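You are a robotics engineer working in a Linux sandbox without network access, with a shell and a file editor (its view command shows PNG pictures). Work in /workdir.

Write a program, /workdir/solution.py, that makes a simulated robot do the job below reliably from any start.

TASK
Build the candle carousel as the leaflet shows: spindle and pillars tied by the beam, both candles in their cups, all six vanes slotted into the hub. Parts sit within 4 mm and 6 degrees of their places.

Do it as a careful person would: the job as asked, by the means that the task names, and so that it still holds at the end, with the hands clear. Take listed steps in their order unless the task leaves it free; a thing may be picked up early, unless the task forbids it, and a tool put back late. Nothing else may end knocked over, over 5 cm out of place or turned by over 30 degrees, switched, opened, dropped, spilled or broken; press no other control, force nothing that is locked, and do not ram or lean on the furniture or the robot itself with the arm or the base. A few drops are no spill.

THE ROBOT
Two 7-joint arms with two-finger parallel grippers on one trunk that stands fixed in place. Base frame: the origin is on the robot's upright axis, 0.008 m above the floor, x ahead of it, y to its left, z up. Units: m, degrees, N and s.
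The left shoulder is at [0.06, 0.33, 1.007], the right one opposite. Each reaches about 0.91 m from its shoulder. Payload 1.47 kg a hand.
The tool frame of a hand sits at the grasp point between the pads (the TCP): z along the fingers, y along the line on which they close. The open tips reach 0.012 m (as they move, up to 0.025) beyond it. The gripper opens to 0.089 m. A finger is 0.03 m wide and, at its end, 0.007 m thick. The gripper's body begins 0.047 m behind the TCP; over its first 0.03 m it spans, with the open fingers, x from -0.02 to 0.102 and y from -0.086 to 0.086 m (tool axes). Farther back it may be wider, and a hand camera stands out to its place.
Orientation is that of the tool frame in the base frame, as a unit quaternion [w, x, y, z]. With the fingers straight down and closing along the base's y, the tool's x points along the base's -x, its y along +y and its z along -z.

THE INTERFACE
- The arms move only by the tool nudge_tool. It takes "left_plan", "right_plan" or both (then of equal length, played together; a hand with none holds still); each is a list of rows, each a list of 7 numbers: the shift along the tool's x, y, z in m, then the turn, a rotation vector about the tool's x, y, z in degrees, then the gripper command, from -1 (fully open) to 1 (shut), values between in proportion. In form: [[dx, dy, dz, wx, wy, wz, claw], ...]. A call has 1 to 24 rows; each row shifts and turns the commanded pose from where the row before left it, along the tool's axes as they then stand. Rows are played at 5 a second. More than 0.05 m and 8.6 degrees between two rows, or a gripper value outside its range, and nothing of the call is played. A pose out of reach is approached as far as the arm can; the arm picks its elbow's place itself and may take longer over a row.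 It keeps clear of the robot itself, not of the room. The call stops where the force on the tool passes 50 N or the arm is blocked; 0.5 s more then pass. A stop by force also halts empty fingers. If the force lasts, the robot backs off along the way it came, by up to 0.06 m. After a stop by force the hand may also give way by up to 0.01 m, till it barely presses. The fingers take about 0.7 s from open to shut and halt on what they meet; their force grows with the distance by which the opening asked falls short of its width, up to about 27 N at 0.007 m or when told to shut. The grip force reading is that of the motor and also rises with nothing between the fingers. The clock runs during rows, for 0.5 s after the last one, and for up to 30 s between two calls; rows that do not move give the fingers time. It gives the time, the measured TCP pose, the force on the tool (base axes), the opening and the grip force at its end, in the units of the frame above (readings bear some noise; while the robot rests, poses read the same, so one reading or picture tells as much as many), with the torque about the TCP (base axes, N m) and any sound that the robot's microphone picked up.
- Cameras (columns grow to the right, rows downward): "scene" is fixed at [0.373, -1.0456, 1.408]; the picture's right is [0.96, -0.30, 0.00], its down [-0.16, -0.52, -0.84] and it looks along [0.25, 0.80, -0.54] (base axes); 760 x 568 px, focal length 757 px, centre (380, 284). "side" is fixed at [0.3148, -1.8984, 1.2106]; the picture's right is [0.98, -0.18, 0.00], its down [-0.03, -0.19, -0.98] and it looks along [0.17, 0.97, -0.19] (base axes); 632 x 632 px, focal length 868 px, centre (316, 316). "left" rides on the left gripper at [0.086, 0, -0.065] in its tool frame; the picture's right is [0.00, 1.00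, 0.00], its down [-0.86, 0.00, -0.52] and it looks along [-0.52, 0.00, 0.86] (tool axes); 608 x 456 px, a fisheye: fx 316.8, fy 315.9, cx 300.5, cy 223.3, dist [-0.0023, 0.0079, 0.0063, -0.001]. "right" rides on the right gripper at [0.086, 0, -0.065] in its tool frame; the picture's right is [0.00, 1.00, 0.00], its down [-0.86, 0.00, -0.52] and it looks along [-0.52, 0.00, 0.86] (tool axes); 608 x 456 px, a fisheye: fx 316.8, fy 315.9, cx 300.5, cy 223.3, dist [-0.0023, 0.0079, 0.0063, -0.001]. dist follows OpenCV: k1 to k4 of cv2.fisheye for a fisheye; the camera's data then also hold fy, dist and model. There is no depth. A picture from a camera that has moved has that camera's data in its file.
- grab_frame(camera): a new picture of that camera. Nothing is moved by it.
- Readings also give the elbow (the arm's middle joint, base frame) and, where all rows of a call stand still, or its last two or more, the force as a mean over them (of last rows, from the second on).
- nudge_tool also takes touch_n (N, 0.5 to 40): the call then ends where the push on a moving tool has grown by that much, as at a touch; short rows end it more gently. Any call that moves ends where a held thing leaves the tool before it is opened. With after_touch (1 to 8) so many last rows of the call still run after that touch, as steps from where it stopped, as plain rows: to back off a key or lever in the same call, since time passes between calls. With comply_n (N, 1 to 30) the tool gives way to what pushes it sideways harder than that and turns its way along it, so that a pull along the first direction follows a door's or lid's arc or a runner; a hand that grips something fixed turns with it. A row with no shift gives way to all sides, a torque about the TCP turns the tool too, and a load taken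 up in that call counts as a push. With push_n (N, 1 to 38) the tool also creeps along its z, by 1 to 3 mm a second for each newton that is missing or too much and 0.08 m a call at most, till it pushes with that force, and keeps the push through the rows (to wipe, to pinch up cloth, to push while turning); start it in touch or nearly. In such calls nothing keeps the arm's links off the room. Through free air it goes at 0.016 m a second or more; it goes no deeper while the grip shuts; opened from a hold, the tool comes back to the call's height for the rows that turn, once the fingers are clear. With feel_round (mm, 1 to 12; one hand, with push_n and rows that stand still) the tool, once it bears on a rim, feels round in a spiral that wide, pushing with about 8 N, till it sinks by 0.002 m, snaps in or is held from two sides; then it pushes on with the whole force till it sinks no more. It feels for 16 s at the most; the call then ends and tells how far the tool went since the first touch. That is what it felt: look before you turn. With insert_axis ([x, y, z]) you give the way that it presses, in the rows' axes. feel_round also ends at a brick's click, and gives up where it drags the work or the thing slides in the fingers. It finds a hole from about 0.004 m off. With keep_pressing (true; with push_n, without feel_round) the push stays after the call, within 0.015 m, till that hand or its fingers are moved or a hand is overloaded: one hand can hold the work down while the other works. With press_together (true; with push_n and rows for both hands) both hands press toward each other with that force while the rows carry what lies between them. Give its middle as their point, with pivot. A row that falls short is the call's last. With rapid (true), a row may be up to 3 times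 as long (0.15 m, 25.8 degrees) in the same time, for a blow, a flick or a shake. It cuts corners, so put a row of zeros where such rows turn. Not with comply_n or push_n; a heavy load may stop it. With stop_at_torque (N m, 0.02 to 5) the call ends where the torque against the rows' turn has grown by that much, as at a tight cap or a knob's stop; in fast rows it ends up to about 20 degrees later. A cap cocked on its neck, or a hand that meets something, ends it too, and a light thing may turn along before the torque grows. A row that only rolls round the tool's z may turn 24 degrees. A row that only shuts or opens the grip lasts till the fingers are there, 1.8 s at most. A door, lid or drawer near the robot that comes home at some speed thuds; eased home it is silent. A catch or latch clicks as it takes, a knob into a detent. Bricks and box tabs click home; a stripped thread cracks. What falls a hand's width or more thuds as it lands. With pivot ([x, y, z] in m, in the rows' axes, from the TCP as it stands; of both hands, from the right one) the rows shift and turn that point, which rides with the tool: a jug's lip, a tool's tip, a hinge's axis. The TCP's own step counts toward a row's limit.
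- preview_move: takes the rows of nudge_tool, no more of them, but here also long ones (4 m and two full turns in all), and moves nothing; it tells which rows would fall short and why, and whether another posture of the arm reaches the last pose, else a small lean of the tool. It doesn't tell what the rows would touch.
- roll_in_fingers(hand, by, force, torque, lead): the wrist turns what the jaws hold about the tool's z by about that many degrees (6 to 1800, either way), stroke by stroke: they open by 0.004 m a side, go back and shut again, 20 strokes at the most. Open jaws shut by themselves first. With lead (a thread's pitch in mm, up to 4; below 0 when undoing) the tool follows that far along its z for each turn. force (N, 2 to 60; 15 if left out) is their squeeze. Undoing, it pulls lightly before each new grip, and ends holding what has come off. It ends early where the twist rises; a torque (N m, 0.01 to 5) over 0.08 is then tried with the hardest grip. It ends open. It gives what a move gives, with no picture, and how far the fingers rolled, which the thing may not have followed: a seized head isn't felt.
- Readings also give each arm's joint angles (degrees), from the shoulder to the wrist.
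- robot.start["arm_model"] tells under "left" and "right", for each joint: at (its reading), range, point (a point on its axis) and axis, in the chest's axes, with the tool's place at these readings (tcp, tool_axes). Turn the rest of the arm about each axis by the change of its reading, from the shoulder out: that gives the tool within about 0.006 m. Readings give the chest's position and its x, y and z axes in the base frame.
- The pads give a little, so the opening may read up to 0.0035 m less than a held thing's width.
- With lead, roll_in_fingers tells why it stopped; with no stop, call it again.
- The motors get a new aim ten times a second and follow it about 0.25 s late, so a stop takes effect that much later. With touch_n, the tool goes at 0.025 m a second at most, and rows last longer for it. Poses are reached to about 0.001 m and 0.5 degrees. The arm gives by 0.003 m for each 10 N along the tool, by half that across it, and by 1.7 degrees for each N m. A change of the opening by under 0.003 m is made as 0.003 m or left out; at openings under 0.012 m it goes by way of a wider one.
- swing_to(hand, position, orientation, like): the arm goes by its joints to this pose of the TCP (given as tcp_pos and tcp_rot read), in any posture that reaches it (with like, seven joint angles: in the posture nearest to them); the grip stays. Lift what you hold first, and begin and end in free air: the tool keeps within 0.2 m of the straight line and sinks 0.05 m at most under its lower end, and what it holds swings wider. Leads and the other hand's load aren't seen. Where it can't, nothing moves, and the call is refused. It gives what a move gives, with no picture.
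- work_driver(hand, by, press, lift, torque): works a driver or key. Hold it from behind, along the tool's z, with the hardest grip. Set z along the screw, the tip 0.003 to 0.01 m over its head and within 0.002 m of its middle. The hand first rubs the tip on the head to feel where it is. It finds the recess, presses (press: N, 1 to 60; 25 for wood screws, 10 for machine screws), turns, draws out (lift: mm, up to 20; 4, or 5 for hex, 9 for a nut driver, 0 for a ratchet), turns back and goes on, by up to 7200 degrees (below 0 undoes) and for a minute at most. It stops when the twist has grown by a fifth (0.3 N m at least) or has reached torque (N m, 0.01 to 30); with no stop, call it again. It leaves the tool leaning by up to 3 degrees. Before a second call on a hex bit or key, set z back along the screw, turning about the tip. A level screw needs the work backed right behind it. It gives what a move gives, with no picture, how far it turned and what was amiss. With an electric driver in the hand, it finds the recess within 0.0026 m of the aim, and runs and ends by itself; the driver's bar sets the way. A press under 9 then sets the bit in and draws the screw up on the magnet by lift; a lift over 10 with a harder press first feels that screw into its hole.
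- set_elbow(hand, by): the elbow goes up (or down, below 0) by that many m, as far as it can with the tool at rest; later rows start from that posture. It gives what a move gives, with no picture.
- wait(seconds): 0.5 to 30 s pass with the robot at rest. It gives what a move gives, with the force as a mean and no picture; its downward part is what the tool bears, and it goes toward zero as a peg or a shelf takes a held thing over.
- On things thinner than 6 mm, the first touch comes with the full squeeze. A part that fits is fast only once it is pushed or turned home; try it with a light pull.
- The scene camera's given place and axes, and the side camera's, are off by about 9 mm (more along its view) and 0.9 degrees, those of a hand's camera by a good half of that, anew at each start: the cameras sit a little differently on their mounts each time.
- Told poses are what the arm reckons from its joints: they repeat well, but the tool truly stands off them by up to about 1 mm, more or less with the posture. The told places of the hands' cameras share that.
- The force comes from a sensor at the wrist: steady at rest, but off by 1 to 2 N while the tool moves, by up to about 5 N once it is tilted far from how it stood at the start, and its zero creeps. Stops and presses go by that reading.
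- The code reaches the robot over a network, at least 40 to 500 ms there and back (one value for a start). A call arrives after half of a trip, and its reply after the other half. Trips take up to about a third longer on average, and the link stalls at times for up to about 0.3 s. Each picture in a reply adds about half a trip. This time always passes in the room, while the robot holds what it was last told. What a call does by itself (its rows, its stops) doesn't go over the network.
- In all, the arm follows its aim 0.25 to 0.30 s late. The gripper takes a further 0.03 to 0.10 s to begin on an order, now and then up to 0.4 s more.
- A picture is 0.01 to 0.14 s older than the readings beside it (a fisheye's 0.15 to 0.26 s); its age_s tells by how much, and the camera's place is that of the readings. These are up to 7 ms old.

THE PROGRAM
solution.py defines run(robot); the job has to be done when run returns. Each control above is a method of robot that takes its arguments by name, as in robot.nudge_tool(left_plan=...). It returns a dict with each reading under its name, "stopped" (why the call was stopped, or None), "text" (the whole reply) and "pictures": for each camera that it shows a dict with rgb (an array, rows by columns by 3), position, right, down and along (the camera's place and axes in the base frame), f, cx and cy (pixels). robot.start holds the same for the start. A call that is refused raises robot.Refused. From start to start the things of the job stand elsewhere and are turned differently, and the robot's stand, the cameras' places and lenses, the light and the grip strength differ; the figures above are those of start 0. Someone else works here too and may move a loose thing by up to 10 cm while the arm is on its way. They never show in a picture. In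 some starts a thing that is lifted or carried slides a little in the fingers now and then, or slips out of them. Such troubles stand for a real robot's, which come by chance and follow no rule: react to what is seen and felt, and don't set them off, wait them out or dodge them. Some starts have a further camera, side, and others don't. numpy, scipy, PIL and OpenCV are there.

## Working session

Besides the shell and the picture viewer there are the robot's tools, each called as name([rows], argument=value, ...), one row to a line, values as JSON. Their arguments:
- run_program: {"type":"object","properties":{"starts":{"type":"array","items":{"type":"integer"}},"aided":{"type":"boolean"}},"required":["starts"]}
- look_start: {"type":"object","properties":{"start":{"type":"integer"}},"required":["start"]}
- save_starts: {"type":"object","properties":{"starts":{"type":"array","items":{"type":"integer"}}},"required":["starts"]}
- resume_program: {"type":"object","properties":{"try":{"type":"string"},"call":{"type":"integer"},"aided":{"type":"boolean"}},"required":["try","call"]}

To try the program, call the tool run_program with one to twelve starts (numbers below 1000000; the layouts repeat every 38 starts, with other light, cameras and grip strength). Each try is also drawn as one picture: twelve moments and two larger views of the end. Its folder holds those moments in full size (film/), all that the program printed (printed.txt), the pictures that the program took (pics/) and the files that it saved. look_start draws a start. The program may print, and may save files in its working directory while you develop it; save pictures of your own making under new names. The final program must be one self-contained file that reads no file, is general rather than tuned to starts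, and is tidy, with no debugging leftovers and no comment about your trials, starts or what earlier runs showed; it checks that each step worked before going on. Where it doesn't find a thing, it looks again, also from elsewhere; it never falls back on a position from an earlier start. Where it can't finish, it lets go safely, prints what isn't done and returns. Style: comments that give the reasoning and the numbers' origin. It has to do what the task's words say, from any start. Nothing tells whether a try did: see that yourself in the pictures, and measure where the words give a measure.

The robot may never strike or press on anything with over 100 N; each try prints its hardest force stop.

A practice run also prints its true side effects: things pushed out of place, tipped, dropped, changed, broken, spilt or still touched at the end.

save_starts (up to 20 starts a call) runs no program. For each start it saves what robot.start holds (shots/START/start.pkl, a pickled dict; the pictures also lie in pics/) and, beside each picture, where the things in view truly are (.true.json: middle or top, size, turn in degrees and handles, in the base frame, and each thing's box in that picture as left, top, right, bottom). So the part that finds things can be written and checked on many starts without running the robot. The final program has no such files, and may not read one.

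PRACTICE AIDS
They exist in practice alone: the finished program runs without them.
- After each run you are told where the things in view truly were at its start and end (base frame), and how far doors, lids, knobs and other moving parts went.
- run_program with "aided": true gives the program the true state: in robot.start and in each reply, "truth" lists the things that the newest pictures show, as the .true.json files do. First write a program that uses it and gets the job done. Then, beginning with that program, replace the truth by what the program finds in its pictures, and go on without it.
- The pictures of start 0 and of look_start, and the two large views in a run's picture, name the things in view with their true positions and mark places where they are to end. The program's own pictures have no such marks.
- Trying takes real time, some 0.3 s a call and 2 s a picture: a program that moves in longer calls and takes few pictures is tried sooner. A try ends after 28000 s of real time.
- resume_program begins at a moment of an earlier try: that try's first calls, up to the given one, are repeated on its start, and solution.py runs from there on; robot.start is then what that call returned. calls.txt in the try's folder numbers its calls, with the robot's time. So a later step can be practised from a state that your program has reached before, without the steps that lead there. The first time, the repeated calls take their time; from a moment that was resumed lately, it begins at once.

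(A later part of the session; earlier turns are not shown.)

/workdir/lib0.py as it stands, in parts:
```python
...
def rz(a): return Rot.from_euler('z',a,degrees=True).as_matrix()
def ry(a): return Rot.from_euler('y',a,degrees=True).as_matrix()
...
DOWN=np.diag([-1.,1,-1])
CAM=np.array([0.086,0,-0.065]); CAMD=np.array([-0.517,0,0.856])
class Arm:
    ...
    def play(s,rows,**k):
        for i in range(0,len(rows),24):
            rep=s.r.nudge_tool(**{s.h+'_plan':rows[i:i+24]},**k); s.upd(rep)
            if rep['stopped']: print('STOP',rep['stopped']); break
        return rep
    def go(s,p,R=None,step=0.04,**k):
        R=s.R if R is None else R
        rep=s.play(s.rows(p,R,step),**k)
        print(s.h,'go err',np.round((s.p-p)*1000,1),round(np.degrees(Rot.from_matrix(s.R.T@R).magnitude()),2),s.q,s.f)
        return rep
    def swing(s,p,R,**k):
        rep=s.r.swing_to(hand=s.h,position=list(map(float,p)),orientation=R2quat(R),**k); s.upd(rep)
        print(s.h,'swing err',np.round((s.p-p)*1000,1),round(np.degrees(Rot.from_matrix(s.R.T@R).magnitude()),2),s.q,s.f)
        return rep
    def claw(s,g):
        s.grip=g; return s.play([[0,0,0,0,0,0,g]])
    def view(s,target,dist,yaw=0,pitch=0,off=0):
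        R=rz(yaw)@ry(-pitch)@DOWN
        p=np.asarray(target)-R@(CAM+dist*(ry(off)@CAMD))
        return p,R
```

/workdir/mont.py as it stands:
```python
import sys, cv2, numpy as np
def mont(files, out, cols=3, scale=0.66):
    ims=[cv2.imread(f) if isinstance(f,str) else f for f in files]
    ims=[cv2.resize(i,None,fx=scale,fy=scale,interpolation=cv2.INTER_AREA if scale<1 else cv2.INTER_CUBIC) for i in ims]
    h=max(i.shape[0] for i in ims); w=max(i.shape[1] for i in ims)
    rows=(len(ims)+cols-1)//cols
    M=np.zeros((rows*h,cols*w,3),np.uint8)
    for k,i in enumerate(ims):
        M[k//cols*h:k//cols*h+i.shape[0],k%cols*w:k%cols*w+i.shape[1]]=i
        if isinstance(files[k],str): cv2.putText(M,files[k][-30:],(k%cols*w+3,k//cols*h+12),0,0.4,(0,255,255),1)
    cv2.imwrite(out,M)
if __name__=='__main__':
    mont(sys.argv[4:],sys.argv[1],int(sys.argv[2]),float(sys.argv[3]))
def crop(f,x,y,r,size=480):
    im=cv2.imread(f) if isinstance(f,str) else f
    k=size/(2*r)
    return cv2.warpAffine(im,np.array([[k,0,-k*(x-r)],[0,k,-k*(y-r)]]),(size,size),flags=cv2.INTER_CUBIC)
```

run_program(starts=[0], aided=true)

```text
start 0: the program ran to its end; ended at 129 s after 82 calls; force stops 0; side effects: none; picture: runs/004_start0/film.png
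truly, at the start (base frame, m): carousel base middle [0.583, -0.128, 0.751], turned 5.0 degrees; carousel spindle middle [0.857, 0.291, 0.832], turned 112.0 degrees; carousel pillar middle [0.688, 0.247, 0.825], turned -2.0 degrees; carousel candle middle [0.685, 0.157, 0.773], turned -2.0 degrees; carousel pillar middle [0.686, 0.202, 0.825], turned -2.0 degrees; carousel candle middle [0.684, 0.112, 0.773], turned -2.0 degrees; carousel beam middle [0.551, 0.228, 0.738], turned 13.0 degrees; carousel hub middle [0.487, -0.302, 0.743], turned 137.0 degrees; carousel vane middle [0.653, -0.303, 0.75], turned 175.0 degrees; carousel vane middle [0.649, -0.349, 0.75], turned 175.0 degrees; carousel vane middle [0.645, -0.395, 0.75], turned 175.0 degrees; carousel vane middle [0.641, -0.441, 0.75], turned 175.0 degrees; carousel vane middle [0.637, -0.486, 0.75], turned 175.0 degrees; carousel vane middle [0.548, -0.473, 0.738], turned 98.0 degrees; carousel parts block middle [0.687, 0.232, 0.743], turned -92.0 degrees
truly, at the end (base frame, m): carousel base middle [0.583, -0.128, 0.751], turned 5.0 degrees; carousel spindle middle [0.857, 0.291, 0.832], turned 112.0 degrees; carousel pillar middle [0.688, 0.247, 0.825], turned -2.0 degrees; carousel candle middle [0.685, 0.157, 0.773], turned -2.0 degrees; carousel pillar middle [0.686, 0.202, 0.825], turned -2.0 degrees; carousel candle middle [0.684, 0.112, 0.773], turned -2.0 degrees; carousel beam middle [0.551, 0.228, 0.738], turned 13.0 degrees; carousel hub middle [0.487, -0.302, 0.743], turned 137.0 degrees; carousel vane middle [0.653, -0.303, 0.75], turned 175.0 degrees; carousel vane middle [0.649, -0.349, 0.75], turned 175.0 degrees; carousel vane middle [0.645, -0.395, 0.75], turned 175.0 degrees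; carousel vane middle [0.641, -0.441, 0.75], turned 175.0 degrees; carousel vane middle [0.637, -0.486, 0.75], turned 175.0 degrees; carousel vane middle [0.548, -0.473, 0.738], turned 98.0 degrees
3], 'size': [0.014, 0.014, 0.072], 'yaw': -2.0, 'tilt': 0, 'foot_top_z': [0.737, 0.809]}, {'name': 'carousel beam', 'centre': [0.551, 0.228, 0.738], 'size': [0.168, 0.024, 0.013], 'yaw': 13.0, 'tilt': 0, 'foot_top_z': [0.732, 0.745]}, {'name': 'carousel hub', 'centre': [0.487, -0.302, 0.743], 'size': [0.052, 0.06, 0.022], 'yaw': 137.0, 'tilt': 0, 'foot_top_z': [0.732, 0.754]}, {'name': 'carousel vane', 'centre': [0.653, -0.303, 0.75], 'size': [0.094, 0.034, 0.025], 'yaw': 175.0, 'tilt': 3, 'foot_top_z': [0.735, 0.765]}, {'name': 'carousel vane', 'centre': [0.649, -0.349, 0.75], 'size': [0.094, 0.034, 0.025], 'yaw': 175.0, 'tilt': 3, 'foot_top_z': [0.735, 0.765]}, {'name': 'carousel vane', 'centre': [0.645, -0.395, 0.75], 'size': [0.094, 0.034, 0.025], 'yaw': 175.0, 'tilt': 3, 'foot_top_z': [0.735, 0.765]}, {'name': 'carousel vane', 'centre': [0.641, -0.441, 0.75], 'size': [0.094, 0.034, 0.025], 'yaw': 175.0, 'tilt': 3, 'foot_top_z': [0.735, 0.765]}, {'name': 'carousel vane', 'centre': [0.637, -0.486, 0.75], 'size': [0.094, 0.034, 0.025], 'yaw': 175.0, 'tilt': 3, 'foot_top_z': [0.735, 0.765]}, {'name': 'carousel vane', 'centre': [0.548, -0.473, 0.738], 'size': [0.094, 0.034, 0.025], 'yaw': 98.0, 'tilt': 34, 'foot_top_z': [0.713, 0.764]}, {'name': 'vane rail', 'centre': [0.7, -0.423, 0.745], 'size': [0.04, 0.276, 0.026], 'yaw': 175.0, 'tilt': 0, 'foot_top_z': [0.732, 0.758]}, {'name': 'carousel parts block', 'centre': [0.687, 0.232, 0.743], 'size': [0.28, 0.06, 0.023], 'yaw': -92.0, 'tilt': 0, 'foot_top_z': [0.732, 0.755]}], 'pictures': {}}
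-0.5 86.2 0.067 0.1
0 87.4 0.0439 0.1
0.5 88.6 0.022 0.1
0.6 89.8 0.018 0.0
0.7 91.0 0.013 0.1
0.8 92.2 0.0079 0.1
0.9 93.8 0.004 0.1
1 95.0 0.0 22.2
right go err [-0.3 -0.6  1.5] 0.43 [ 27.2  55.1   8.4  46.4 -10.9  38.8   5.4] [ 0.4 -0.2 -0.6]
[0.2969, -0.2, 1.132]
right go err [ 1.2 -1.3 -1.3] 0.38 [-47.6  16.2   2.2 118.4  23.8  72.8 -58.2] [ 0.5 -0.7  0.5]
[0.15, -0.4259, 1.274]
right go err [-0.3  0.7 -0.9] 0.17 [-21.3   5.2  25.7 132.5   0.6  76.7 -85.1] [0.1 0.2 0.6]
[0.137, -0.3359, 1.2941]
right go err [ 0.8  1.9 -0.9] 0.26 [-31.1 -19.3  31.8 128.   10.8  68.7  -4.8] [ 0.4 -0.1  0.1]
[0.0279, -0.278, 1.2979]
right go err [ 0.6 -2.2 -0.7] 0.47 [-19.6   1.8  55.6 110.3  -1.3  69.   36.3] [ 0.  -0.2  0. ]
left swing err [ 0.2  0.3 -0.2] 0.12 [  84.6  -49.7  -70.   137.8   50.9   47.6 -109.4] [-1.8  0.1  2.3]
right go err [0.4 0.1 0.1] 0.3 [-15.4   1.2  51.4 110.6  -1.   68.4 126.7] [0.4 0.  0.2]
103.97050833702087
```

```bash
cd /workdir; d=$(ls -d runs/* | tail -1); echo $d; head -75 $d/printed.txt | grep -v '^left_\|^right_\|^chest'; ls $d/pics
```

```text
runs/004_start0
right swing err [0.  0.1 0.1] 0.28 [  5.8 -16.4  -1.2 128.3  -0.4  67.9   4.6] [-0.1 -0.1  0. ]
3.5 2.757174491882324
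left swing err [-0.3  0.  -0.4] 0.28 [  2.6 -17.1   1.7 120.8   0.3  76.4   4.2] [-0.2 -0.2  0.2]
7.4 5.6353607177734375
t: 7.4
right go err [ 0.3 -0.6  0.2] 0.59 [ 13.8   1.7   7.2 123.7  -1.4  30.    2.4] [ 0.  -0.4 -0.1]
zero 10.4 [-0.23 -0.26  0.22] [-0.01  0.13 -0.02] [-0.1 -0.2 -0.4] None
zero 11.4 [-0.15 -0.22  0.26] [ 0.08  0.26 -0.  ] [ 0.3 -0.4 -0.4] None
zero 12.4 [-0.18 -0.13  0.25] [ 0.08  0.26 -0.  ] [ 0.2 -0.3 -0.1] None
ax0 1 13.4 [-0.15 -0.22  0.26] [ 0.08  0.26 -0.  ] [ 0.2 -0.2 -0.2] None
ax0 1 14.4 [0.46 0.46 0.65] [-0.06  0.22  0.1 ] [ 0.  -0.3 -0.1] None
ax0 1 15.4 [0.37 0.42 0.61] [ 0.08  0.26 -0.  ] [ 0.1 -0.3 -0.1] None
ax0 1 16.4 [0.37 0.42 0.61] [ 0.08  0.26 -0.  ] [ 0.3 -0.5 -0.2] None
ax0 1 17.4 [0.37 0.42 0.61] [ 0.08  0.26 -0.  ] [ 0.2 -0.1 -0.1] None
ax0 -1 18.4 [0.37 0.42 0.61] [ 0.08  0.26 -0.  ] [ 0.1 -0.3 -0.3] None
ax0 -1 19.4 [0.37 0.42 0.61] [ 0.08  0.26 -0.  ] [ 0.1 -0.2 -0.1] None
ax0 -1 20.4 [0.37 0.42 0.61] [ 0.08  0.26 -0.  ] [ 0.2 -0.3 -0.4] None
ax0 -1 21.4 [0.37 0.42 0.61] [ 0.08  0.26 -0.  ] [ 0.2 -0.3 -0.4] None
ax0 -1 22.4 [0.37 0.42 0.61] [ 0.08  0.26 -0.  ] [ 0.1 -0.4  0.1] None
ax1 1 23.4 [0.37 0.42 0.61] [ 0.08  0.26 -0.  ] [ 0.1 -0.4  0. ] None
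ax1 1 24.5 [0.37 0.42 0.61] [ 0.08  0.26 -0.  ] [ 0.2 -0.2  0. ] None
ax1 1 25.5 [0.37 0.42 0.61] [ 0.08  0.26 -0.  ] [ 0.3 -0.3 -0.2] None
ax1 1 26.5 [-0.26  1.36  0.43] [-0.03  0.24 -0.03] [ 0.3 -0.3 -0.1] None
ax1 1 27.5 [-0.32  1.23  0.4 ] [ 0.08  0.26 -0.  ] [ 0.1 -0.2 -0.3] None
ax1 -1 28.5 [-0.32  1.23  0.4 ] [ 0.08  0.26 -0.  ] [ 0.  -0.2 -0.2] None
ax1 -1 29.5 [-0.32  1.23  0.4 ] [ 0.08  0.26 -0.  ] [ 0.3 -0.4 -0.2] None
ax1 -1 30.6 [0.45 0.05 0.76] [ 0.08  0.26 -0.  ] [ 0.4 -0.1 -0.3] None
ax1 -1 31.6 [0.39 0.24 0.73] [ 0.06  0.37 -0.01] [ 0.4 -0.2 -0.2] None
ax1 -1 32.6 [0.39 0.24 0.73] [ 0.06  0.37 -0.01] [ 0.1 -0.1 -0.2] None
ax2 1 33.7 [0.39 0.24 0.73] [ 0.06  0.37 -0.01] [ 0.3 -0.3 -0.4] None
ax2 1 34.7 [0.39 0.24 0.73] [ 0.06  0.37 -0.01] [ 0.3 -0.3 -0.4] None
ax2 1 35.7 [0.39 0.24 0.73] [ 0.06  0.37 -0.01] [ 0.2 -0.2 -0.2] None
ax2 1 36.7 [0.25 0.43 1.65] [-0.03  0.24 -0.03] [ 0.4 -0.3 -0.4] None
ax2 1 37.7 [0.29 0.43 1.56] [ 0.08  0.26 -0.  ] [ 0.3 -0.1 -0.3] None
ax2 -1 38.7 [0.25 0.43 1.65] [ 0.08  0.26 -0.  ] [ 0.2 -0.1 -0.3] None
ax2 -1 39.7 [0.25 0.43 1.65] [ 0.08  0.26 -0.  ] [ 0.4 -0.2 -0.2] None
ax2 -1 40.7 [0.47 0.55 0.54] [ 0.08  0.26 -0.  ] [ 0.2  0.1 -0.4] None
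ax2 -1 41.7 [0.43 0.55 0.63] [ 0.08  0.26 -0.  ] [ 0.2 -0.2 -0.2] None
ax2 -1 42.7 [0.43 0.55 0.63] [ 0.06  0.37 -0.01] [ 0.4  0.  -0.2] None
rot 1 43.7 [0.43 0.55 0.63] [ 0.06  0.37 -0.01] [ 0.2 -0.1 -0.2] None
rot 1 44.7 [0.48 0.65 0.44] [0.05 0.97 0.09] [ 0.2  0.  -0.4] None
rot 1 45.7 [0.31 0.61 0.58] [0.05 0.97 0.09] [ 0.1  0.  -0.1] None
rot -1 46.7 [0.31 0.61 0.58] [0.05 0.97 0.09] [ 0.3 -0.2 -0.3] None
rot -1 47.7 [0.31 0.61 0.58] [0.05 0.97 0.09] [ 0.3  0.  -0.4] None
rot -1 48.7 [-0.56 -0.23  0.4 ] [ 0.08  0.26 -0.  ] [ 0.1 -0.1 -0.5] None
down 50.3 [ 0.95  0.1  19.88] [ 0.06  0.37 -0.01] [ 0.4 -0.4 -0.4] None
up 52.0 [-0.51  0.25  0.65] [-0.06  0.22  0.1 ] [ 0.1 -0.1 -0.3] None
down 53.6 [ 0.55  0.25 20.36] [-0.05  0.36 -0.03] [ 0.2  0.  -0.1] None
up 55.2 [-0.29  0.    0.64] [-0.06  0.22  0.1 ] [ 0.3 -0.2 -0.2] None
STOP stopped in row 7 (right hand): the force on the tool changed by as much as was asked; the commanded pose now lies on the row's line, as far along as the tool got
down touch 0.5 57.4 [0.23 0.47 5.49] [ 0.08  0.26 -0.  ] [ 0.  -0.3 -0.1] stopped in row 7 (right hand): the force on the tool changed by as much as was asked; the commanded pose now lies on the row's line, as far along as the tool got
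STOP stopped in row 4 (right hand): the force on the tool changed by as much as was asked; the commanded pose now lies on the row's line, as far along as the tool got
up 59.1 [-0.06  0.54 -9.04] [-0.03  0.24 -0.03] [ 0.3 -0.3 -0.4] stopped in row 4 (right hand): the force on the tool changed by as much as was asked; the commanded pose now lies on the row's line, as far along as the tool got
down touch 1 63.9 [ 0.43 -0.06 11.41] [-0.03  0.24 -0.03] [ 0.2 -0.2 -0.3] None
up 65.5 [-0.2   0.09 -8.88] [-0.06  0.22  0.1 ] [ 0.4 -0.3 -0.5] None
down touch 1.5 70.3 [-0.2   0.15 11.34] [-0.03  0.24 -0.03] [ 0.4 -0.3 -0.4] None
up 71.9 [ 0.29  0.04 -8.88] [-0.05  0.36 -0.03] [ 0.7 -0.3 -0.6] None
000_left.json
000_left.png
000_right.json
000_right.png
000_scene.json
000_scene.png
000_side.json
000_side.png
093_left.json
093_left.png
094_right.json
094_right.png
097_left.json
097_left.png
098_right.json
098_right.png
100_left.json
100_left.png
102_left.json
102_left.png
```

```bash
cd /workdir && python3 -c "
from mont import *
P='runs/004_start0/pics/'
mont([P+f for f in ('093_left.png','097_left.png','100_left.png','102_left.png','094_right.png','098_right.png')],'v/a.png',3,0.9)
"; grep -o "'stopped.\{0,700\}" runs/004_start0/printed.txt | head -1
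cat > ex3.py <<'E'
def run(robot):
    np.set_printoptions(precision=2,suppress=True,linewidth=200)
    A=Arm(robot,'right')
    AW=rz(180)@DOWN
    t=time.time(); print('begin',t)
    R0=rz(20)@ry(-25)@AW; p0=np.array([0.56,-0.2,1.0])
    r=A.swing(p0,R0,like=[0,0,0,100,0,70,0])
    c=np.zeros(3); out=[]
    def do(tag,rows,**k):
        rows=np.array(rows,float)/1000
        c[:]+=rows.sum(0)
        r=A.play([[*map(float,x),0,0,0,-1] for x in rows],**k)
        out.append((tag,*((R0.T@(A.p-p0)-c)*1000),*Rot.from_matrix(R0.T@A.R).as_rotvec(degrees=True)))
    for k in range(8): do('z+-1.5',[[0,0,-1.5],[0,0,1.5]])
    for k in range(8): do('z+-3 rest',[[0,0,-3],[0,0,0],[0,0,3],[0,0,0]])
    for k in range(10): do('z1',[[0,0,1]])
    for k in range(10): do('z.5',[[0,0,.5]])
    for k in range(4):
        do('x+1',[[1,0,0]]);do('x-1',[[-1,0,0]])
    for k in range(4):
        do('y+1',[[0,1,0]]);do('y-1',[[0,-1,0]])
    for k in range(6): do('y.2 comply',[[0,.2,0]],comply_n=10)
    for k in range(6): do('y-.2 touch',[[0,-.2,0]],touch_n=10)
    with open('o.txt','w') as f:
        for o in out: print(o[0],np.array(o[1:]),file=f)
    print('end',time.time())
E
cat lib0.py ex3.py > solution.py
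```

```text
'stopped': None, 'text': 'right hand would fall short: row 2 (row 2: the arm is stretched; short by 0.268 m and 0.0 degrees; no clear posture reaches the last pose from here)', 'right hand would fall short': 'row 2 (row 2: the arm is stretched; short by 0.268 m and 0.0 degrees; no clear posture reaches the last pose from here)', 'truth': [{'name': 'carousel base', 'centre': [0.583, -0.128, 0.751], 'size': [0.194, 0.194, 0.038], 'yaw': 5.0, 'tilt': 0, 'foot_top_z': [0.732, 0.77]}, {'name': 'carousel spindle', 'centre': [0.857, 0.291, 0.832], 'size': [0.088, 0.088, 0.2], 'yaw': 112.0, 'tilt': 0, 'foot_top_z': [0.732, 0.932]}, {'name': 'carousel pillar', 'centre': [0.688, 0.247, 0.825], 'size': [0.018,
```

run_program(starts=[1,2,3])

```text
start 1: the program ran to its end; ended at 76 s after 65 calls; force stops 0; side effects: none; picture: runs/005_start1/film.png
truly, at the start (base frame, m): carousel base middle [0.661, -0.007, 0.751], turned -97.0 degrees; carousel spindle middle [0.564, 0.476, 0.832], turned 120.0 degrees; carousel pillar middle [0.762, 0.313, 0.825], turned -26.0 degrees; carousel candle middle [0.722, 0.232, 0.773], turned -26.0 degrees; carousel pillar middle [0.742, 0.273, 0.825], turned -26.0 degrees; carousel candle middle [0.702, 0.192, 0.773], turned -26.0 degrees; carousel beam middle [0.555, 0.215, 0.739], turned -111.0 degrees; carousel hub middle [0.485, -0.136, 0.743], turned -126.0 degrees; carousel vane middle [0.608, -0.181, 0.75], turned 173.0 degrees; carousel vane middle [0.603, -0.227, 0.75], turned 173.0 degrees; carousel vane middle [0.597, -0.272, 0.75], turned 173.0 degrees; carousel vane middle [0.592, -0.318, 0.75], turned 173.0 degrees; carousel vane middle [0.586, -0.364, 0.75], turned 173.0 degrees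; carousel vane middle [0.431, -0.448, 0.739], turned 32.0 degrees; vane rail middle [0.651, -0.302, 0.745], turned 173.0 degrees
truly, at the end (base frame, m): carousel base middle [0.661, -0.007, 0.751], turned -97.0 degrees; carousel spindle middle [0.564, 0.476, 0.832], turned 120.0 degrees; carousel pillar middle [0.762, 0.313, 0.825], turned -26.0 degrees; carousel candle middle [0.722, 0.232, 0.773], turned -26.0 degrees; carousel pillar middle [0.742, 0.273, 0.825], turned -26.0 degrees; carousel candle middle [0.702, 0.192, 0.773], turned -26.0 degrees; carousel beam middle [0.555, 0.215, 0.739], turned -111.0 degrees; carousel hub middle [0.485, -0.136, 0.743], turned -126.0 degrees; carousel vane middle [0.608, -0.181, 0.75], turned 173.0 degrees; carousel vane middle [0.603, -0.227, 0.75], turned 173.0 degrees; carousel vane middle [0.597, -0.272, 0.75], turned 173.0 degrees; carousel vane middle [0.592, -0.318, 0.75], turned 173.0 degrees; carousel vane middle [0.586, -0.364, 0.75], turned 173.0 degrees; carousel vane middle [0.431, -0.448, 0.739], turned 32.0 degrees; vane rail middle [0.651, -0.302, 0.745], turned 173.0 degrees; candle carousel leaflet middle [0.879, -0.405, 0.865], turned -113.0 degrees
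begin 1799013665.4180224
right swing err [ 0.  -0.2  0.1] 0.13 [-16.1  -9.2  29.2 129.3  12.8  34.3 -15.4] [-0.1 -0.1 -0.6]
end 1799013720.9178846

start 2: the program ran to its end; ended at 63 s after 65 calls; force stops 0; side effects: none; picture: runs/005_start2/film.png
truly, at the start (base frame, m): carousel base middle [0.631, 0.048, 0.768], turned -2.0 degrees; carousel spindle middle [0.587, 0.525, 0.849], turned -73.0 degrees; carousel pillar middle [0.702, 0.339, 0.842], turned 9.0 degrees; carousel candle middle [0.716, 0.25, 0.79], turned 9.0 degrees; carousel pillar middle [0.709, 0.294, 0.842], turned 9.0 degrees; carousel candle middle [0.723, 0.205, 0.79], turned 9.0 degrees; carousel beam middle [0.563, 0.27, 0.756], turned -21.0 degrees; carousel hub middle [0.509, -0.127, 0.76], turned 28.0 degrees; carousel vane middle [0.679, -0.131, 0.767], turned 179.0 degrees; carousel vane middle [0.678, -0.177, 0.767], turned 179.0 degrees; carousel vane middle [0.678, -0.223, 0.767], turned 179.0 degrees; carousel vane middle [0.817, -0.287, 0.756], turned -82.0 degrees; carousel vane middle [0.677, -0.315, 0.767], turned 179.0 degrees; carousel vane middle [0.555, -0.418, 0.756], turned -49.0 degrees
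truly, at the end (base frame, m): carousel base middle [0.631, 0.048, 0.768], turned -2.0 degrees; carousel spindle middle [0.587, 0.525, 0.849], turned -73.0 degrees; carousel pillar middle [0.702, 0.339, 0.842], turned 9.0 degrees; carousel candle middle [0.716, 0.25, 0.79], turned 9.0 degrees; carousel pillar middle [0.709, 0.294, 0.842], turned 9.0 degrees; carousel candle middle [0.723, 0.205, 0.79], turned 9.0 degrees; carousel beam middle [0.563, 0.27, 0.756], turned -21.0 degrees; carousel hub middle [0.509, -0.127, 0.76], turned 28.0 degrees; carousel vane middle [0.679, -0.131, 0.767], turned 179.0 degrees; carousel vane middle [0.678, -0.177, 0.767], turned 179.0 degrees; carousel vane middle [0.678, -0.223, 0.767], turned 179.0 degrees; carousel vane middle [0.817, -0.287, 0.756], turned -82.0 degrees; carousel vane middle [0.677, -0.315, 0.767], turned 179.0 degrees; carousel vane middle [0.555, -0.418, 0.756], turned -49.0 degrees; vane rail middle [0.734, -0.246, 0.762], turned 179.0 degrees; candle carousel leaflet middle [0.992, -0.246, 0.882], turned -89.0 degrees
begin 1799013665.1668415
right swing err [-0.2 -0.3  0.3] 0.19 [-13.9  -9.   27.1 129.2  12.   34.4 -14.9] [ 0.2  0.  -0.3]
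end 1799013713.5358274

start 3: the program ran to its end; ended at 66 s after 65 calls; force stops 0; side effects: none; picture: runs/005_start3/film.png
truly, at the start (base frame, m): carousel base middle [0.565, 0.042, 0.751], turned -83.0 degrees; carousel spindle middle [0.704, 0.468, 0.832], turned 15.0 degrees; carousel pillar middle [0.555, 0.336, 0.825], turned -5.0 degrees; carousel candle middle [0.546, 0.246, 0.773], turned -5.0 degrees; carousel pillar middle [0.55, 0.291, 0.825], turned -5.0 degrees; carousel candle middle [0.542, 0.201, 0.773], turned -5.0 degrees; carousel beam middle [0.41, 0.287, 0.739], turned 77.0 degrees; carousel hub middle [0.409, -0.138, 0.743], turned 57.0 degrees; carousel vane middle [0.526, -0.16, 0.75], turned 168.0 degrees; carousel vane middle [0.65, -0.234, 0.739], turned -101.0 degrees; carousel vane middle [0.507, -0.25, 0.75], turned 168.0 degrees; carousel vane middle [0.498, -0.295, 0.75], turned 168.0 degrees; carousel vane middle [0.489, -0.34, 0.75], turned 168.0 degrees; carousel vane middle [0.479, -0.385, 0.75], turned 168.0 degrees; vane rail middle [0.558, -0.284, 0.745], turned 168.0 degrees; carousel parts block middle [0.553, 0.321, 0.744], turned -95.0 degrees
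truly, at the end (base frame, m): carousel base middle [0.565, 0.042, 0.751], turned -83.0 degrees; carousel spindle middle [0.704, 0.468, 0.832], turned 15.0 degrees; carousel pillar middle [0.555, 0.336, 0.825], turned -5.0 degrees; carousel candle middle [0.546, 0.246, 0.773], turned -5.0 degrees; carousel pillar middle [0.55, 0.291, 0.825], turned -5.0 degrees; carousel candle middle [0.542, 0.201, 0.773], turned -5.0 degrees; carousel beam middle [0.41, 0.287, 0.739], turned 77.0 degrees; carousel hub middle [0.409, -0.138, 0.743], turned 57.0 degrees; carousel vane middle [0.526, -0.16, 0.75], turned 168.0 degrees; carousel vane middle [0.65, -0.234, 0.739], turned -101.0 degrees; carousel vane middle [0.507, -0.25, 0.75], turned 168.0 degrees; carousel vane middle [0.498, -0.295, 0.75], turned 168.0 degrees; carousel vane middle [0.489, -0.34, 0.75], turned 168.0 degrees; carousel vane middle [0.479, -0.385, 0.75], turned 168.0 degrees; vane rail middle [0.558, -0.284, 0.745], turned 168.0 degrees; candle carousel leaflet middle [0.854, -0.144, 0.865], turned -81.0 degrees
begin 1799013661.3587012
right swing err [-0.3  0.3 -0.2] 0.16 [-17.3  -9.2  30.4 129.1  12.8  34.6 -15.3] [ 0.1 -0.3  0.1]
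end 1799013710.2846184
```

```bash
cd /workdir; paste $(ls -d runs/* | tail -3 | head -2| sed 's/$/\/o.txt/')
```

```text
z+-1.5 [-0.22  0.28  0.23  0.04  0.11 -0.05]	z+-1.5 [-0.26 -0.1  -0.12  0.06  0.   -0.05]
z+-1.5 [-0.18  0.28  0.14  0.04  0.11 -0.05]	z+-1.5 [-0.18 -0.2  -0.2   0.06  0.   -0.05]
z+-1.5 [-0.25  0.38  0.21  0.04  0.11 -0.05]	z+-1.5 [-0.31 -0.2   0.08  0.06  0.   -0.05]
z+-1.5 [-0.26  0.25  0.1   0.04  0.11 -0.05]	z+-1.5 [-0.1  -0.13  0.07  0.06  0.   -0.05]
z+-1.5 [-0.08  0.38 -0.15  0.04  0.11 -0.05]	z+-1.5 [-0.22 -0.16  0.12  0.06  0.   -0.05]
z+-1.5 [-0.   -0.1  -0.66  0.04  0.11 -0.05]	z+-1.5 [-0.18 -0.16  0.03  0.06  0.   -0.05]
z+-1.5 [-0.49  0.09  0.21  0.04  0.11 -0.05]	z+-1.5 [-0.18 -0.16  0.03  0.06  0.   -0.05]
z+-1.5 [-0.05  0.21 -0.58  0.04  0.11 -0.05]	z+-1.5 [-0.22 -0.16  0.12  0.06  0.   -0.05]
z+-3 rest [-0.17 -0.03  0.14  0.04  0.11 -0.05]	z+-3 rest [-0.18 -0.16  0.03  0.06  0.   -0.05]
z+-3 rest [-0.13 -0.07 -0.17  0.04  0.11 -0.05]	z+-3 rest [-0.31 -0.23 -0.14  0.06  0.   -0.05]
z+-3 rest [-0.04  0.03  0.31  0.04  0.11 -0.05]	z+-3 rest [-0.31 -0.26 -0.37  0.06  0.   -0.05]
z+-3 rest [-0.35 -0.2   0.17  0.04  0.11 -0.05]	z+-3 rest [-0.39 -0.26 -0.18  0.06  0.   -0.05]
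z+-3 rest [-0.19 -0.32 -0.31  0.04  0.11 -0.05]	z+-3 rest [-0.35 -0.23 -0.05  0.06  0.   -0.05]
z+-3 rest [ 0.22  0.16 -0.12  0.04  0.11 -0.05]	z+-3 rest [-0.38 -0.17 -0.29  0.06  0.   -0.05]
z+-3 rest [ 0.35  0.23  0.05  0.04  0.11 -0.05]	z+-3 rest [-0.31 -0.2   0.08  0.06  0.   -0.05]
z+-3 rest [-0.03  0.13  0.21  0.04  0.11 -0.05]	z+-3 rest [-0.56 -0.3  -0.04  0.06  0.   -0.05]
z1 [-0.69  0.25  0.    0.04  0.11 -0.05]	z1 [ 0.21 -0.14  0.42  0.06  0.   -0.05]
z1 [ 0.41  0.19 -0.27  0.04  0.11 -0.05]	z1 [-0.19  0.09  0.34  0.06  0.   -0.05]
z1 [-0.19  0.12 -0.44  0.04  0.11 -0.05]	z1 [-0.2  -0.01 -0.55  0.06  0.   -0.05]
z1 [ 0.43  0.31 -0.16  0.04  0.11 -0.05]	z1 [ 0.12 -0.33 -0.19  0.06  0.   -0.05]
z1 [-0.16  0.27 -0.11  0.04  0.11 -0.05]	z1 [ 0.04 -0.2  -0.13  0.06  0.   -0.05]
z1 [-0.79  0.21 -0.19  0.04  0.11 -0.05]	z1 [ 0.    0.35 -0.26  0.06  0.   -0.05]
z1 [ 0.25  0.56  0.29  0.04  0.11 -0.05]	z1 [ 0.14 -0.07  0.57  0.06  0.   -0.05]
z1 [-0.2  -0.51  0.18  0.04  0.11 -0.05]	z1 [-0.23  0.03  0.28  0.06  0.   -0.05]
z1 [-0.04 -0.33  0.69  0.04  0.11 -0.05]	z1 [-0.58 -0.07  0.11  0.06  0.   -0.05]
z1 [ 0.13 -0.3  -0.45  0.04  0.11 -0.05]	z1 [-0.58  0.14  0.43  0.06  0.   -0.05]
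z.5 [-0.32 -0.17  0.16  0.04  0.11 -0.05]	z.5 [-0.58  0.1  -0.29  0.06  0.   -0.05]
z.5 [-0.28 -0.17 -0.43  0.04  0.11 -0.05]	z.5 [-0.22 -0.63  0.59  0.06  0.   -0.05]
z.5 [ 0.32  0.21  0.23  0.04  0.11 -0.05]	z.5 [-0.09 -0.6   0.04  0.06  0.   -0.05]
z.5 [ 0.27  0.17 -0.4   0.04  0.11 -0.05]	z.5 [-0.09 -0.6  -0.46  0.06  0.   -0.05]
z.5 [-0.15 -0.24  0.12  0.04  0.11 -0.05]	z.5 [-0.28  0.45  0.06  0.06  0.   -0.05]
z.5 [-0.24 -0.27 -0.42  0.04  0.11 -0.05]	z.5 [-0.3   0.33 -0.56  0.06  0.   -0.05]
z.5 [-0.61 -0.14  0.01  0.04  0.11 -0.05]	z.5 [ 0.2  -0.25  0.39  0.06  0.   -0.05]
z.5 [ 0.39  0.04 -0.02  0.04  0.11 -0.05]	z.5 [ 0.24 -0.25 -0.21  0.06  0.   -0.05]
z.5 [ 0.39  0.04 -0.52  0.04  0.11 -0.05]	z.5 [-0.14 -0.21  0.33  0.06  0.   -0.05]
z.5 [-0.21 -0.08  0.13  0.04  0.11 -0.05]	z.5 [-0.14 -0.21 -0.17  0.06  0.   -0.05]
x+1 [-0.31  0.35  0.33  0.04  0.11 -0.05]	x+1 [ 0.01  0.27  0.48  0.06  0.   -0.05]
x-1 [-0.16  0.01 -0.07  0.04  0.11 -0.05]	x-1 [-0.21 -0.15 -0.31  0.06  0.   -0.05]
x+1 [-0.31  0.35  0.33  0.04  0.11 -0.05]	x+1 [ 0.05  0.27  0.39  0.06  0.   -0.05]
x-1 [-0.19  0.1  -0.08  0.04  0.11 -0.05]	x-1 [-0.04 -0.08 -0.23  0.06  0.   -0.05]
x+1 [-0.32  0.22  0.21  0.04  0.11 -0.05]	x+1 [ 0.07  0.4   0.5   0.06  0.   -0.05]
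x-1 [-0.2   0.01  0.02  0.04  0.11 -0.05]	x-1 [-0.18  0.2  -0.19  0.06  0.   -0.05]
x+1 [-0.29  0.13  0.23  0.04  0.11 -0.05]	x+1 [-0.27 -0.54  0.01  0.06  0.   -0.05]
x-1 [-0.2  -0.02 -0.2   0.04  0.11 -0.05]	x-1 [-0.24 -0.06 -0.33  0.06  0.   -0.05]
y+1 [-0.33  0.11 -0.15  0.04  0.11 -0.05]	y+1 [ 0.52 -0.02 -0.08  0.06  0.   -0.05]
y-1 [ 0.06  0.08 -0.08  0.04  0.11 -0.05]	y-1 [-0.16 -0.02 -0.29  0.06  0.   -0.05]
y+1 [-0.39  0.3  -0.18  0.04  0.11 -0.05]	y+1 [ 0.23  0.    0.    0.06  0.   -0.05]
y-1 [-0.05 -0.18 -0.13  0.04  0.11 -0.05]	y-1 [-0.15  0.07 -0.39  0.06  0.   -0.05]
y+1 [-0.3   0.33 -0.14  0.04  0.11 -0.05]	y+1 [ 0.28  0.   -0.09  0.06  0.   -0.05]
y-1 [-0.33 -0.06 -0.15  0.04  0.11 -0.05]	y-1 [ 0.01  0.04 -0.21  0.06  0.   -0.05]
y+1 [-0.56  0.27 -0.03  0.04  0.11 -0.05]	y+1 [ 0.41  0.16 -0.02  0.06  0.   -0.05]
y-1 [-0.19  0.1  -0.08  0.04  0.11 -0.05]	y-1 [ 0.1   0.08 -0.17  0.06  0.   -0.05]
y.2 comply [-0.22 -0.   -0.1   0.04  0.11 -0.05]	y.2 comply [ 0.07 -0.03 -0.18  0.06  0.   -0.05]
y.2 comply [-0.22 -0.2  -0.1   0.04  0.11 -0.05]	y.2 comply [ 0.02 -0.23 -0.09  0.06  0.   -0.05]
y.2 comply [-0.22 -0.4  -0.1   0.04  0.11 -0.05]	y.2 comply [ 0.07 -0.43 -0.18  0.06  0.   -0.05]
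y.2 comply [-0.3   0.57  0.08  0.04  0.11 -0.05]	y.2 comply [ 0.07 -0.63 -0.18  0.06  0.   -0.05]
y.2 comply [-0.27  0.27  0.1   0.04  0.11 -0.05]	y.2 comply [ 0.46  0.2   0.11  0.06  0.   -0.05]
y.2 comply [-0.27  0.07  0.1   0.04  0.11 -0.05]	y.2 comply [ 0.49 -0.1   0.12  0.06  0.   -0.05]
y-.2 touch [-0.27  0.27  0.1   0.04  0.11 -0.05]	y-.2 touch [ 0.5   0.2   0.02  0.06  0.   -0.05]
y-.2 touch [-0.27  0.47  0.1   0.04  0.11 -0.05]	y-.2 touch [ 0.5   0.4   0.02  0.06  0.   -0.05]
y-.2 touch [-0.27  0.67  0.1   0.04  0.11 -0.05]	y-.2 touch [-0.14 -0.44 -0.5   0.06  0.   -0.05]
y-.2 touch [-0.24 -0.42 -0.11  0.04  0.11 -0.05]	y-.2 touch [-0.17 -0.14 -0.51  0.06  0.   -0.05]
y-.2 touch [-0.27 -0.13 -0.12  0.04  0.11 -0.05]	y-.2 touch [-0.17  0.06 -0.51  0.06  0.   -0.05]
y-.2 touch [-0.27  0.07 -0.12  0.04  0.11 -0.05]	y-.2 touch [-0.17  0.26 -0.51  0.06  0.   -0.05]
```

View /workdir/v/a.png

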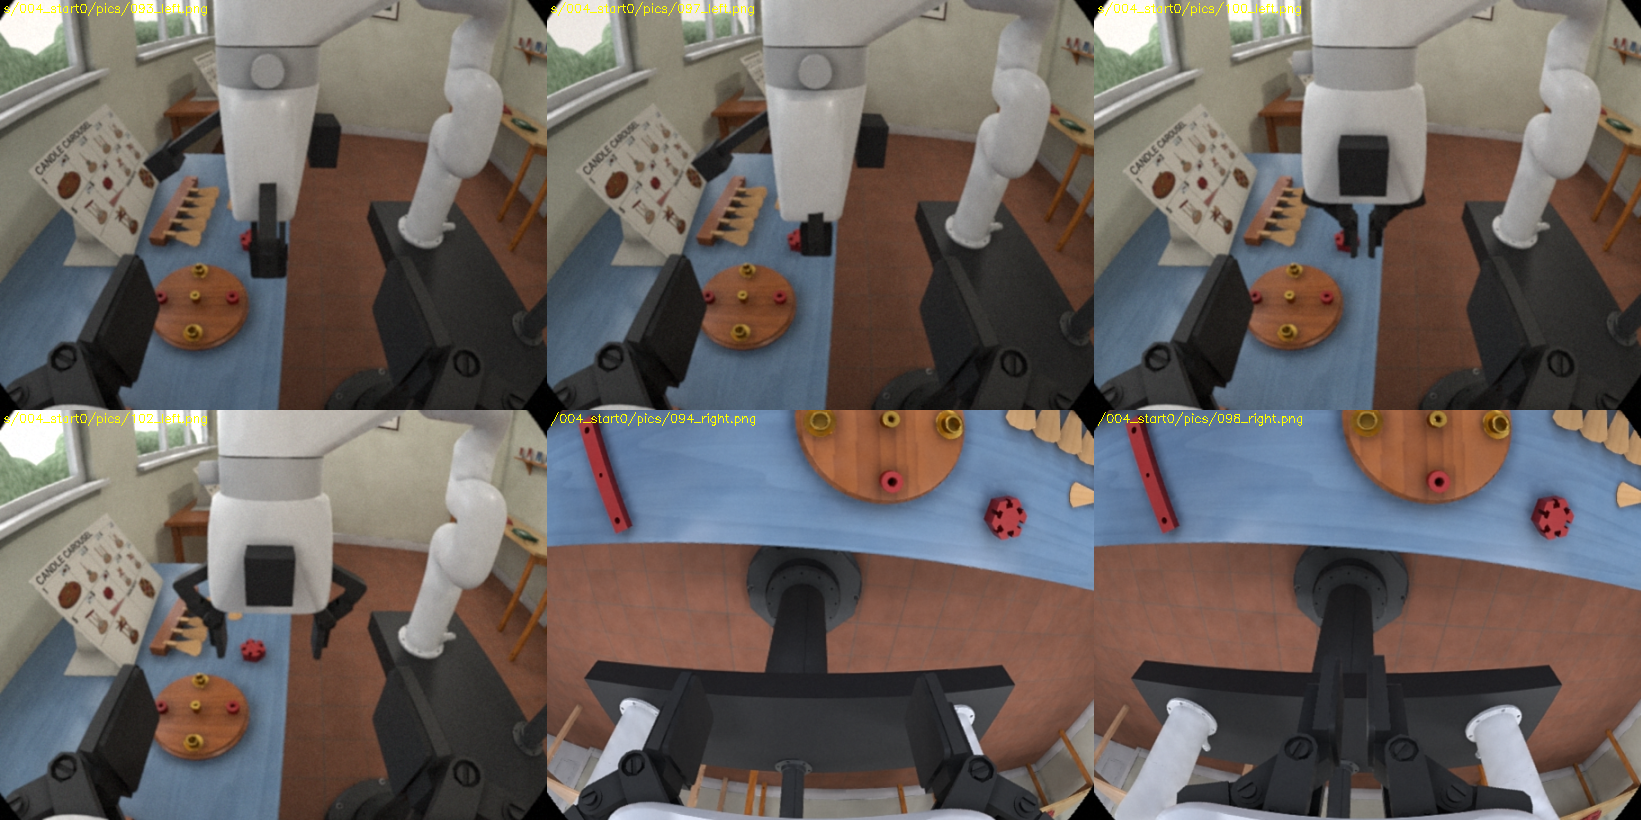

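```bash
cd /workdir && mkdir -p src
cat > src/a_geom.py <<'E'
import itertools

import cv2
import numpy as np
from scipy.spatial.transform import Rotation

MM = 0.001
X, Y, Z = np.eye(3)


# ======================================================================================
# Poses: 4 x 4 matrices, metres and degrees
# ======================================================================================

def shift(x=0.0, y=0.0, z=0.0):
    pose = np.eye(4)
    pose[:3, 3] = x, y, z
    return pose


def turn(axis, degrees):
    pose = np.eye(4)
    pose[:3, :3] = cv2.Rodrigues(np.radians(degrees) * np.asarray(axis, float))[0]
    return pose


def frame(origin, z_axis, x_hint):
    """The pose at origin with that z axis, and its x axis as near to x_hint as can be."""
    z_axis = unit(z_axis)
    y_axis = unit(np.cross(z_axis, x_hint))
    pose = shift(*origin)
    pose[:3, :3] = np.column_stack([np.cross(y_axis, z_axis), y_axis, z_axis])
    return pose


def twist(vector):
    """The pose made by a shift (m) and a rotation vector (radians)."""
    pose = shift(*vector[:3])
    pose[:3, :3] = cv2.Rodrigues(np.array(vector[3:], float))[0]
    return pose


def untwist(pose):
    return np.r_[pose[:3, 3], Rotation.from_matrix(pose[:3, :3]).as_rotvec()]


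def inverse(pose):
    result = np.eye(4)
    result[:3, :3] = pose[:3, :3].T
    result[:3, 3] = -pose[:3, 3] @ pose[:3, :3]
    return result


def apply(pose, points):
    return np.asarray(points) @ pose[:3, :3].T + pose[:3, 3]


def rotate(pose, vectors):
    return np.asarray(vectors) @ pose[:3, :3].T


def length(vectors):
    return np.sqrt(np.einsum('...i,...i', vectors, vectors))


def unit(vectors):
    return np.asarray(vectors) / np.maximum(length(vectors), 1e-12)[..., None]


def apart(a, b):
    """Distance and angle between two poses."""
    step = untwist(inverse(a) @ b)
    return length(step[:3]), np.degrees(length(step[3:]))


def between(a, b, share):
    return a @ twist(share * untwist(inverse(a) @ b))


def angle_between(a, b):
    return np.degrees(np.arccos(np.clip(np.sum(unit(a) * unit(b), -1), -1, 1)))


def bearing(vector):
    return np.degrees(np.arctan2(vector[1], vector[0]))


def heading(degrees):
    return np.array([np.cos(np.radians(degrees)), np.sin(np.radians(degrees)), 0.0])


def wrap(degrees, period=360):
    return (degrees + period / 2) % period - period / 2
E
cat > ex4.py <<'E'
def run(robot):
    np.set_printoptions(precision=2,suppress=True,linewidth=200)
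    L=Arm(robot,'left'); A=Arm(robot,'right')
    AW=rz(180)@DOWN
    T={}
    def upd(rep):
        for t in rep['truth']: T[t['name']]=[u for u in rep['truth'] if u['name']==t['name']]
    upd(robot.start)
    log=[]
    def pic(a,tag):
        a.play([[0,0,0,0,0,0,a.grip]])
        r=robot.grab_frame(camera=a.h); upd(r)
        log.append(dict(tag=tag,hand=a.h,pic=r['pictures'][a.h],rep={k:v for k,v in a.rep.items() if k not in('truth','pictures')},truth=r['truth']))
        pickle.dump(log,open('log.pkl','wb'))
    def c(n,i=0): return np.array(T['carousel '+n][i]['centre'])
    def yaw(n,i=0): return T['carousel '+n][i]['yaw']
    def gap(g): return 1-2*g/0.0889
    like=[0,0,0,100,0,70,0]
    tz=T['carousel base'][0]['foot_top_z'][0]
    def home(a): a.swing([0.42,0.36 if a is L else -0.36,1.08],AW,like=like)
    home(A);home(L)
    for a,s in ((A,1),(L,-1)):
        b=c('base')
        for k,(y,p,d) in enumerate([(0,20,.22),(80,0,.2),(-70,0,.2),(20,55,.22)]):
            a.grip=[-1,0.8,0,-1][k]
            P,R=a.view(b,d,180+s*y,-p,12); a.go(P,R); pic(a,'base')
        home(a)
    # base: lift by the bearing
    b=c('base'); R=rz(20)@AW
    A.grip=gap(0.04); A.go([b[0],b[1],tz+0.12],R); pic(A,'base'); b=c('base')
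    A.go([b[0],b[1],tz+0.12],R)
    A.go([b[0],b[1],tz+0.048],R,step=0.01); r=A.claw(1); print('base gap',A.gap)
    A.go(A.p+[0,0,0.03],step=0.005); print('weight',robot.wait(seconds=1)['right_ft_force'])
    A.go([0.47,0.0,A.p[2]],rz(60)@AW,step=0.02); A.go(A.p-[0,0,0.031],step=0.004); A.claw(-1); A.go(A.p+[0,0,0.1]); pic(A,'base2'); 
    # hub underside
    h=c('hub'); y=(yaw('hub')+90+30)%60-30
    A.go([h[0],h[1],tz+0.1],rz(y)@AW); pic(A,'hub'); h=c('hub'); y=(yaw('hub')+90+30)%60-30
    A.go([h[0],h[1],tz+0.08],rz(y+90)@AW); pic(A,'hub')
    A.go([h[0],h[1],tz+0.08],rz(y)@AW); pic(A,'hub')
    A.go([h[0],h[1],tz+0.028],rz(y)@AW,step=0.01); A.claw(1); print('hub gap',A.gap); pic(A,'hubheld')
    A.go(A.p+[0,0,0.1]); A.go([0.45,-0.05,1.0],rz(60)@ry(-60)@AW)
    R=rz(-80)@ry(-95)@AW
    L.swing(A.p-R@(CAM+0.2*ry(10)@CAMD),R); pic(L,'hubheld'); pic(A,'hubheld')
    A.go([0.45,-0.05,1.0],rz(90)@ry(-90)@AW); pic(L,'hubheld')
    A.go([h[0],h[1],tz+0.1],rz(y)@AW);A.go([h[0],h[1],tz+0.029],step=0.01);A.claw(-1);A.go(A.p+[0,0,0.15])
    home(L)
    R=rz(80)@ry(-100)@AW
    A.swing(np.array([0.45,0.08,0.97])-R@(CAM+0.21*ry(10)@CAMD),R)
    for n,zg,up in (('pillar',0.15,0.06),('candle',0.06,0.02),('spindle',0.125,0.05)):
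        p=c(n); R=rz(0)@ry(-45)@AW
        L.grip=gap(0.04)
        g=np.array([p[0],p[1],tz+zg])-R[:,2]*0.012
        L.go([g[0]-0.07,g[1],1.03],R)
        L.go(g-R[:,2]*0.1,R); pic(L,n)
        p=min((np.array(t['centre']) for t in T['carousel '+n]),key=lambda q:np.linalg.norm(q-p)); g=np.array([p[0],p[1],tz+zg])-R[:,2]*0.012
        L.go(g-R[:,2]*0.05,R); pic(L,n)
        L.go(g,R,step=0.01); L.claw(1); print(n,'gap',L.gap)
        L.go(g+[0,0,0.03],R,step=0.005); L.go([g[0],g[1],1.08],R)
        for y in (0,-30):
            L.go([0.45,0.1,0.97+up],rz(y)@R); pic(A,n+'held'); pic(L,n+'held')
        L.go([0.45,0.06,0.97+2*up],R); pic(A,n+'held')
        L.go([0.45,0.1,1.1],R)
        L.go([g[0],g[1],1.08],R); L.go(g+[0,0,0.03],R); L.go(g+[0,0,0.025],R); L.go(g,R,step=0.004,touch_n=5); L.claw(gap(0.04)); L.go(g-R[:,2]*0.1,R); L.go([L.p[0],L.p[1],1.03],R)
E
cat lib0.py ex4.py > solution.py
```

```text
(no output)
```

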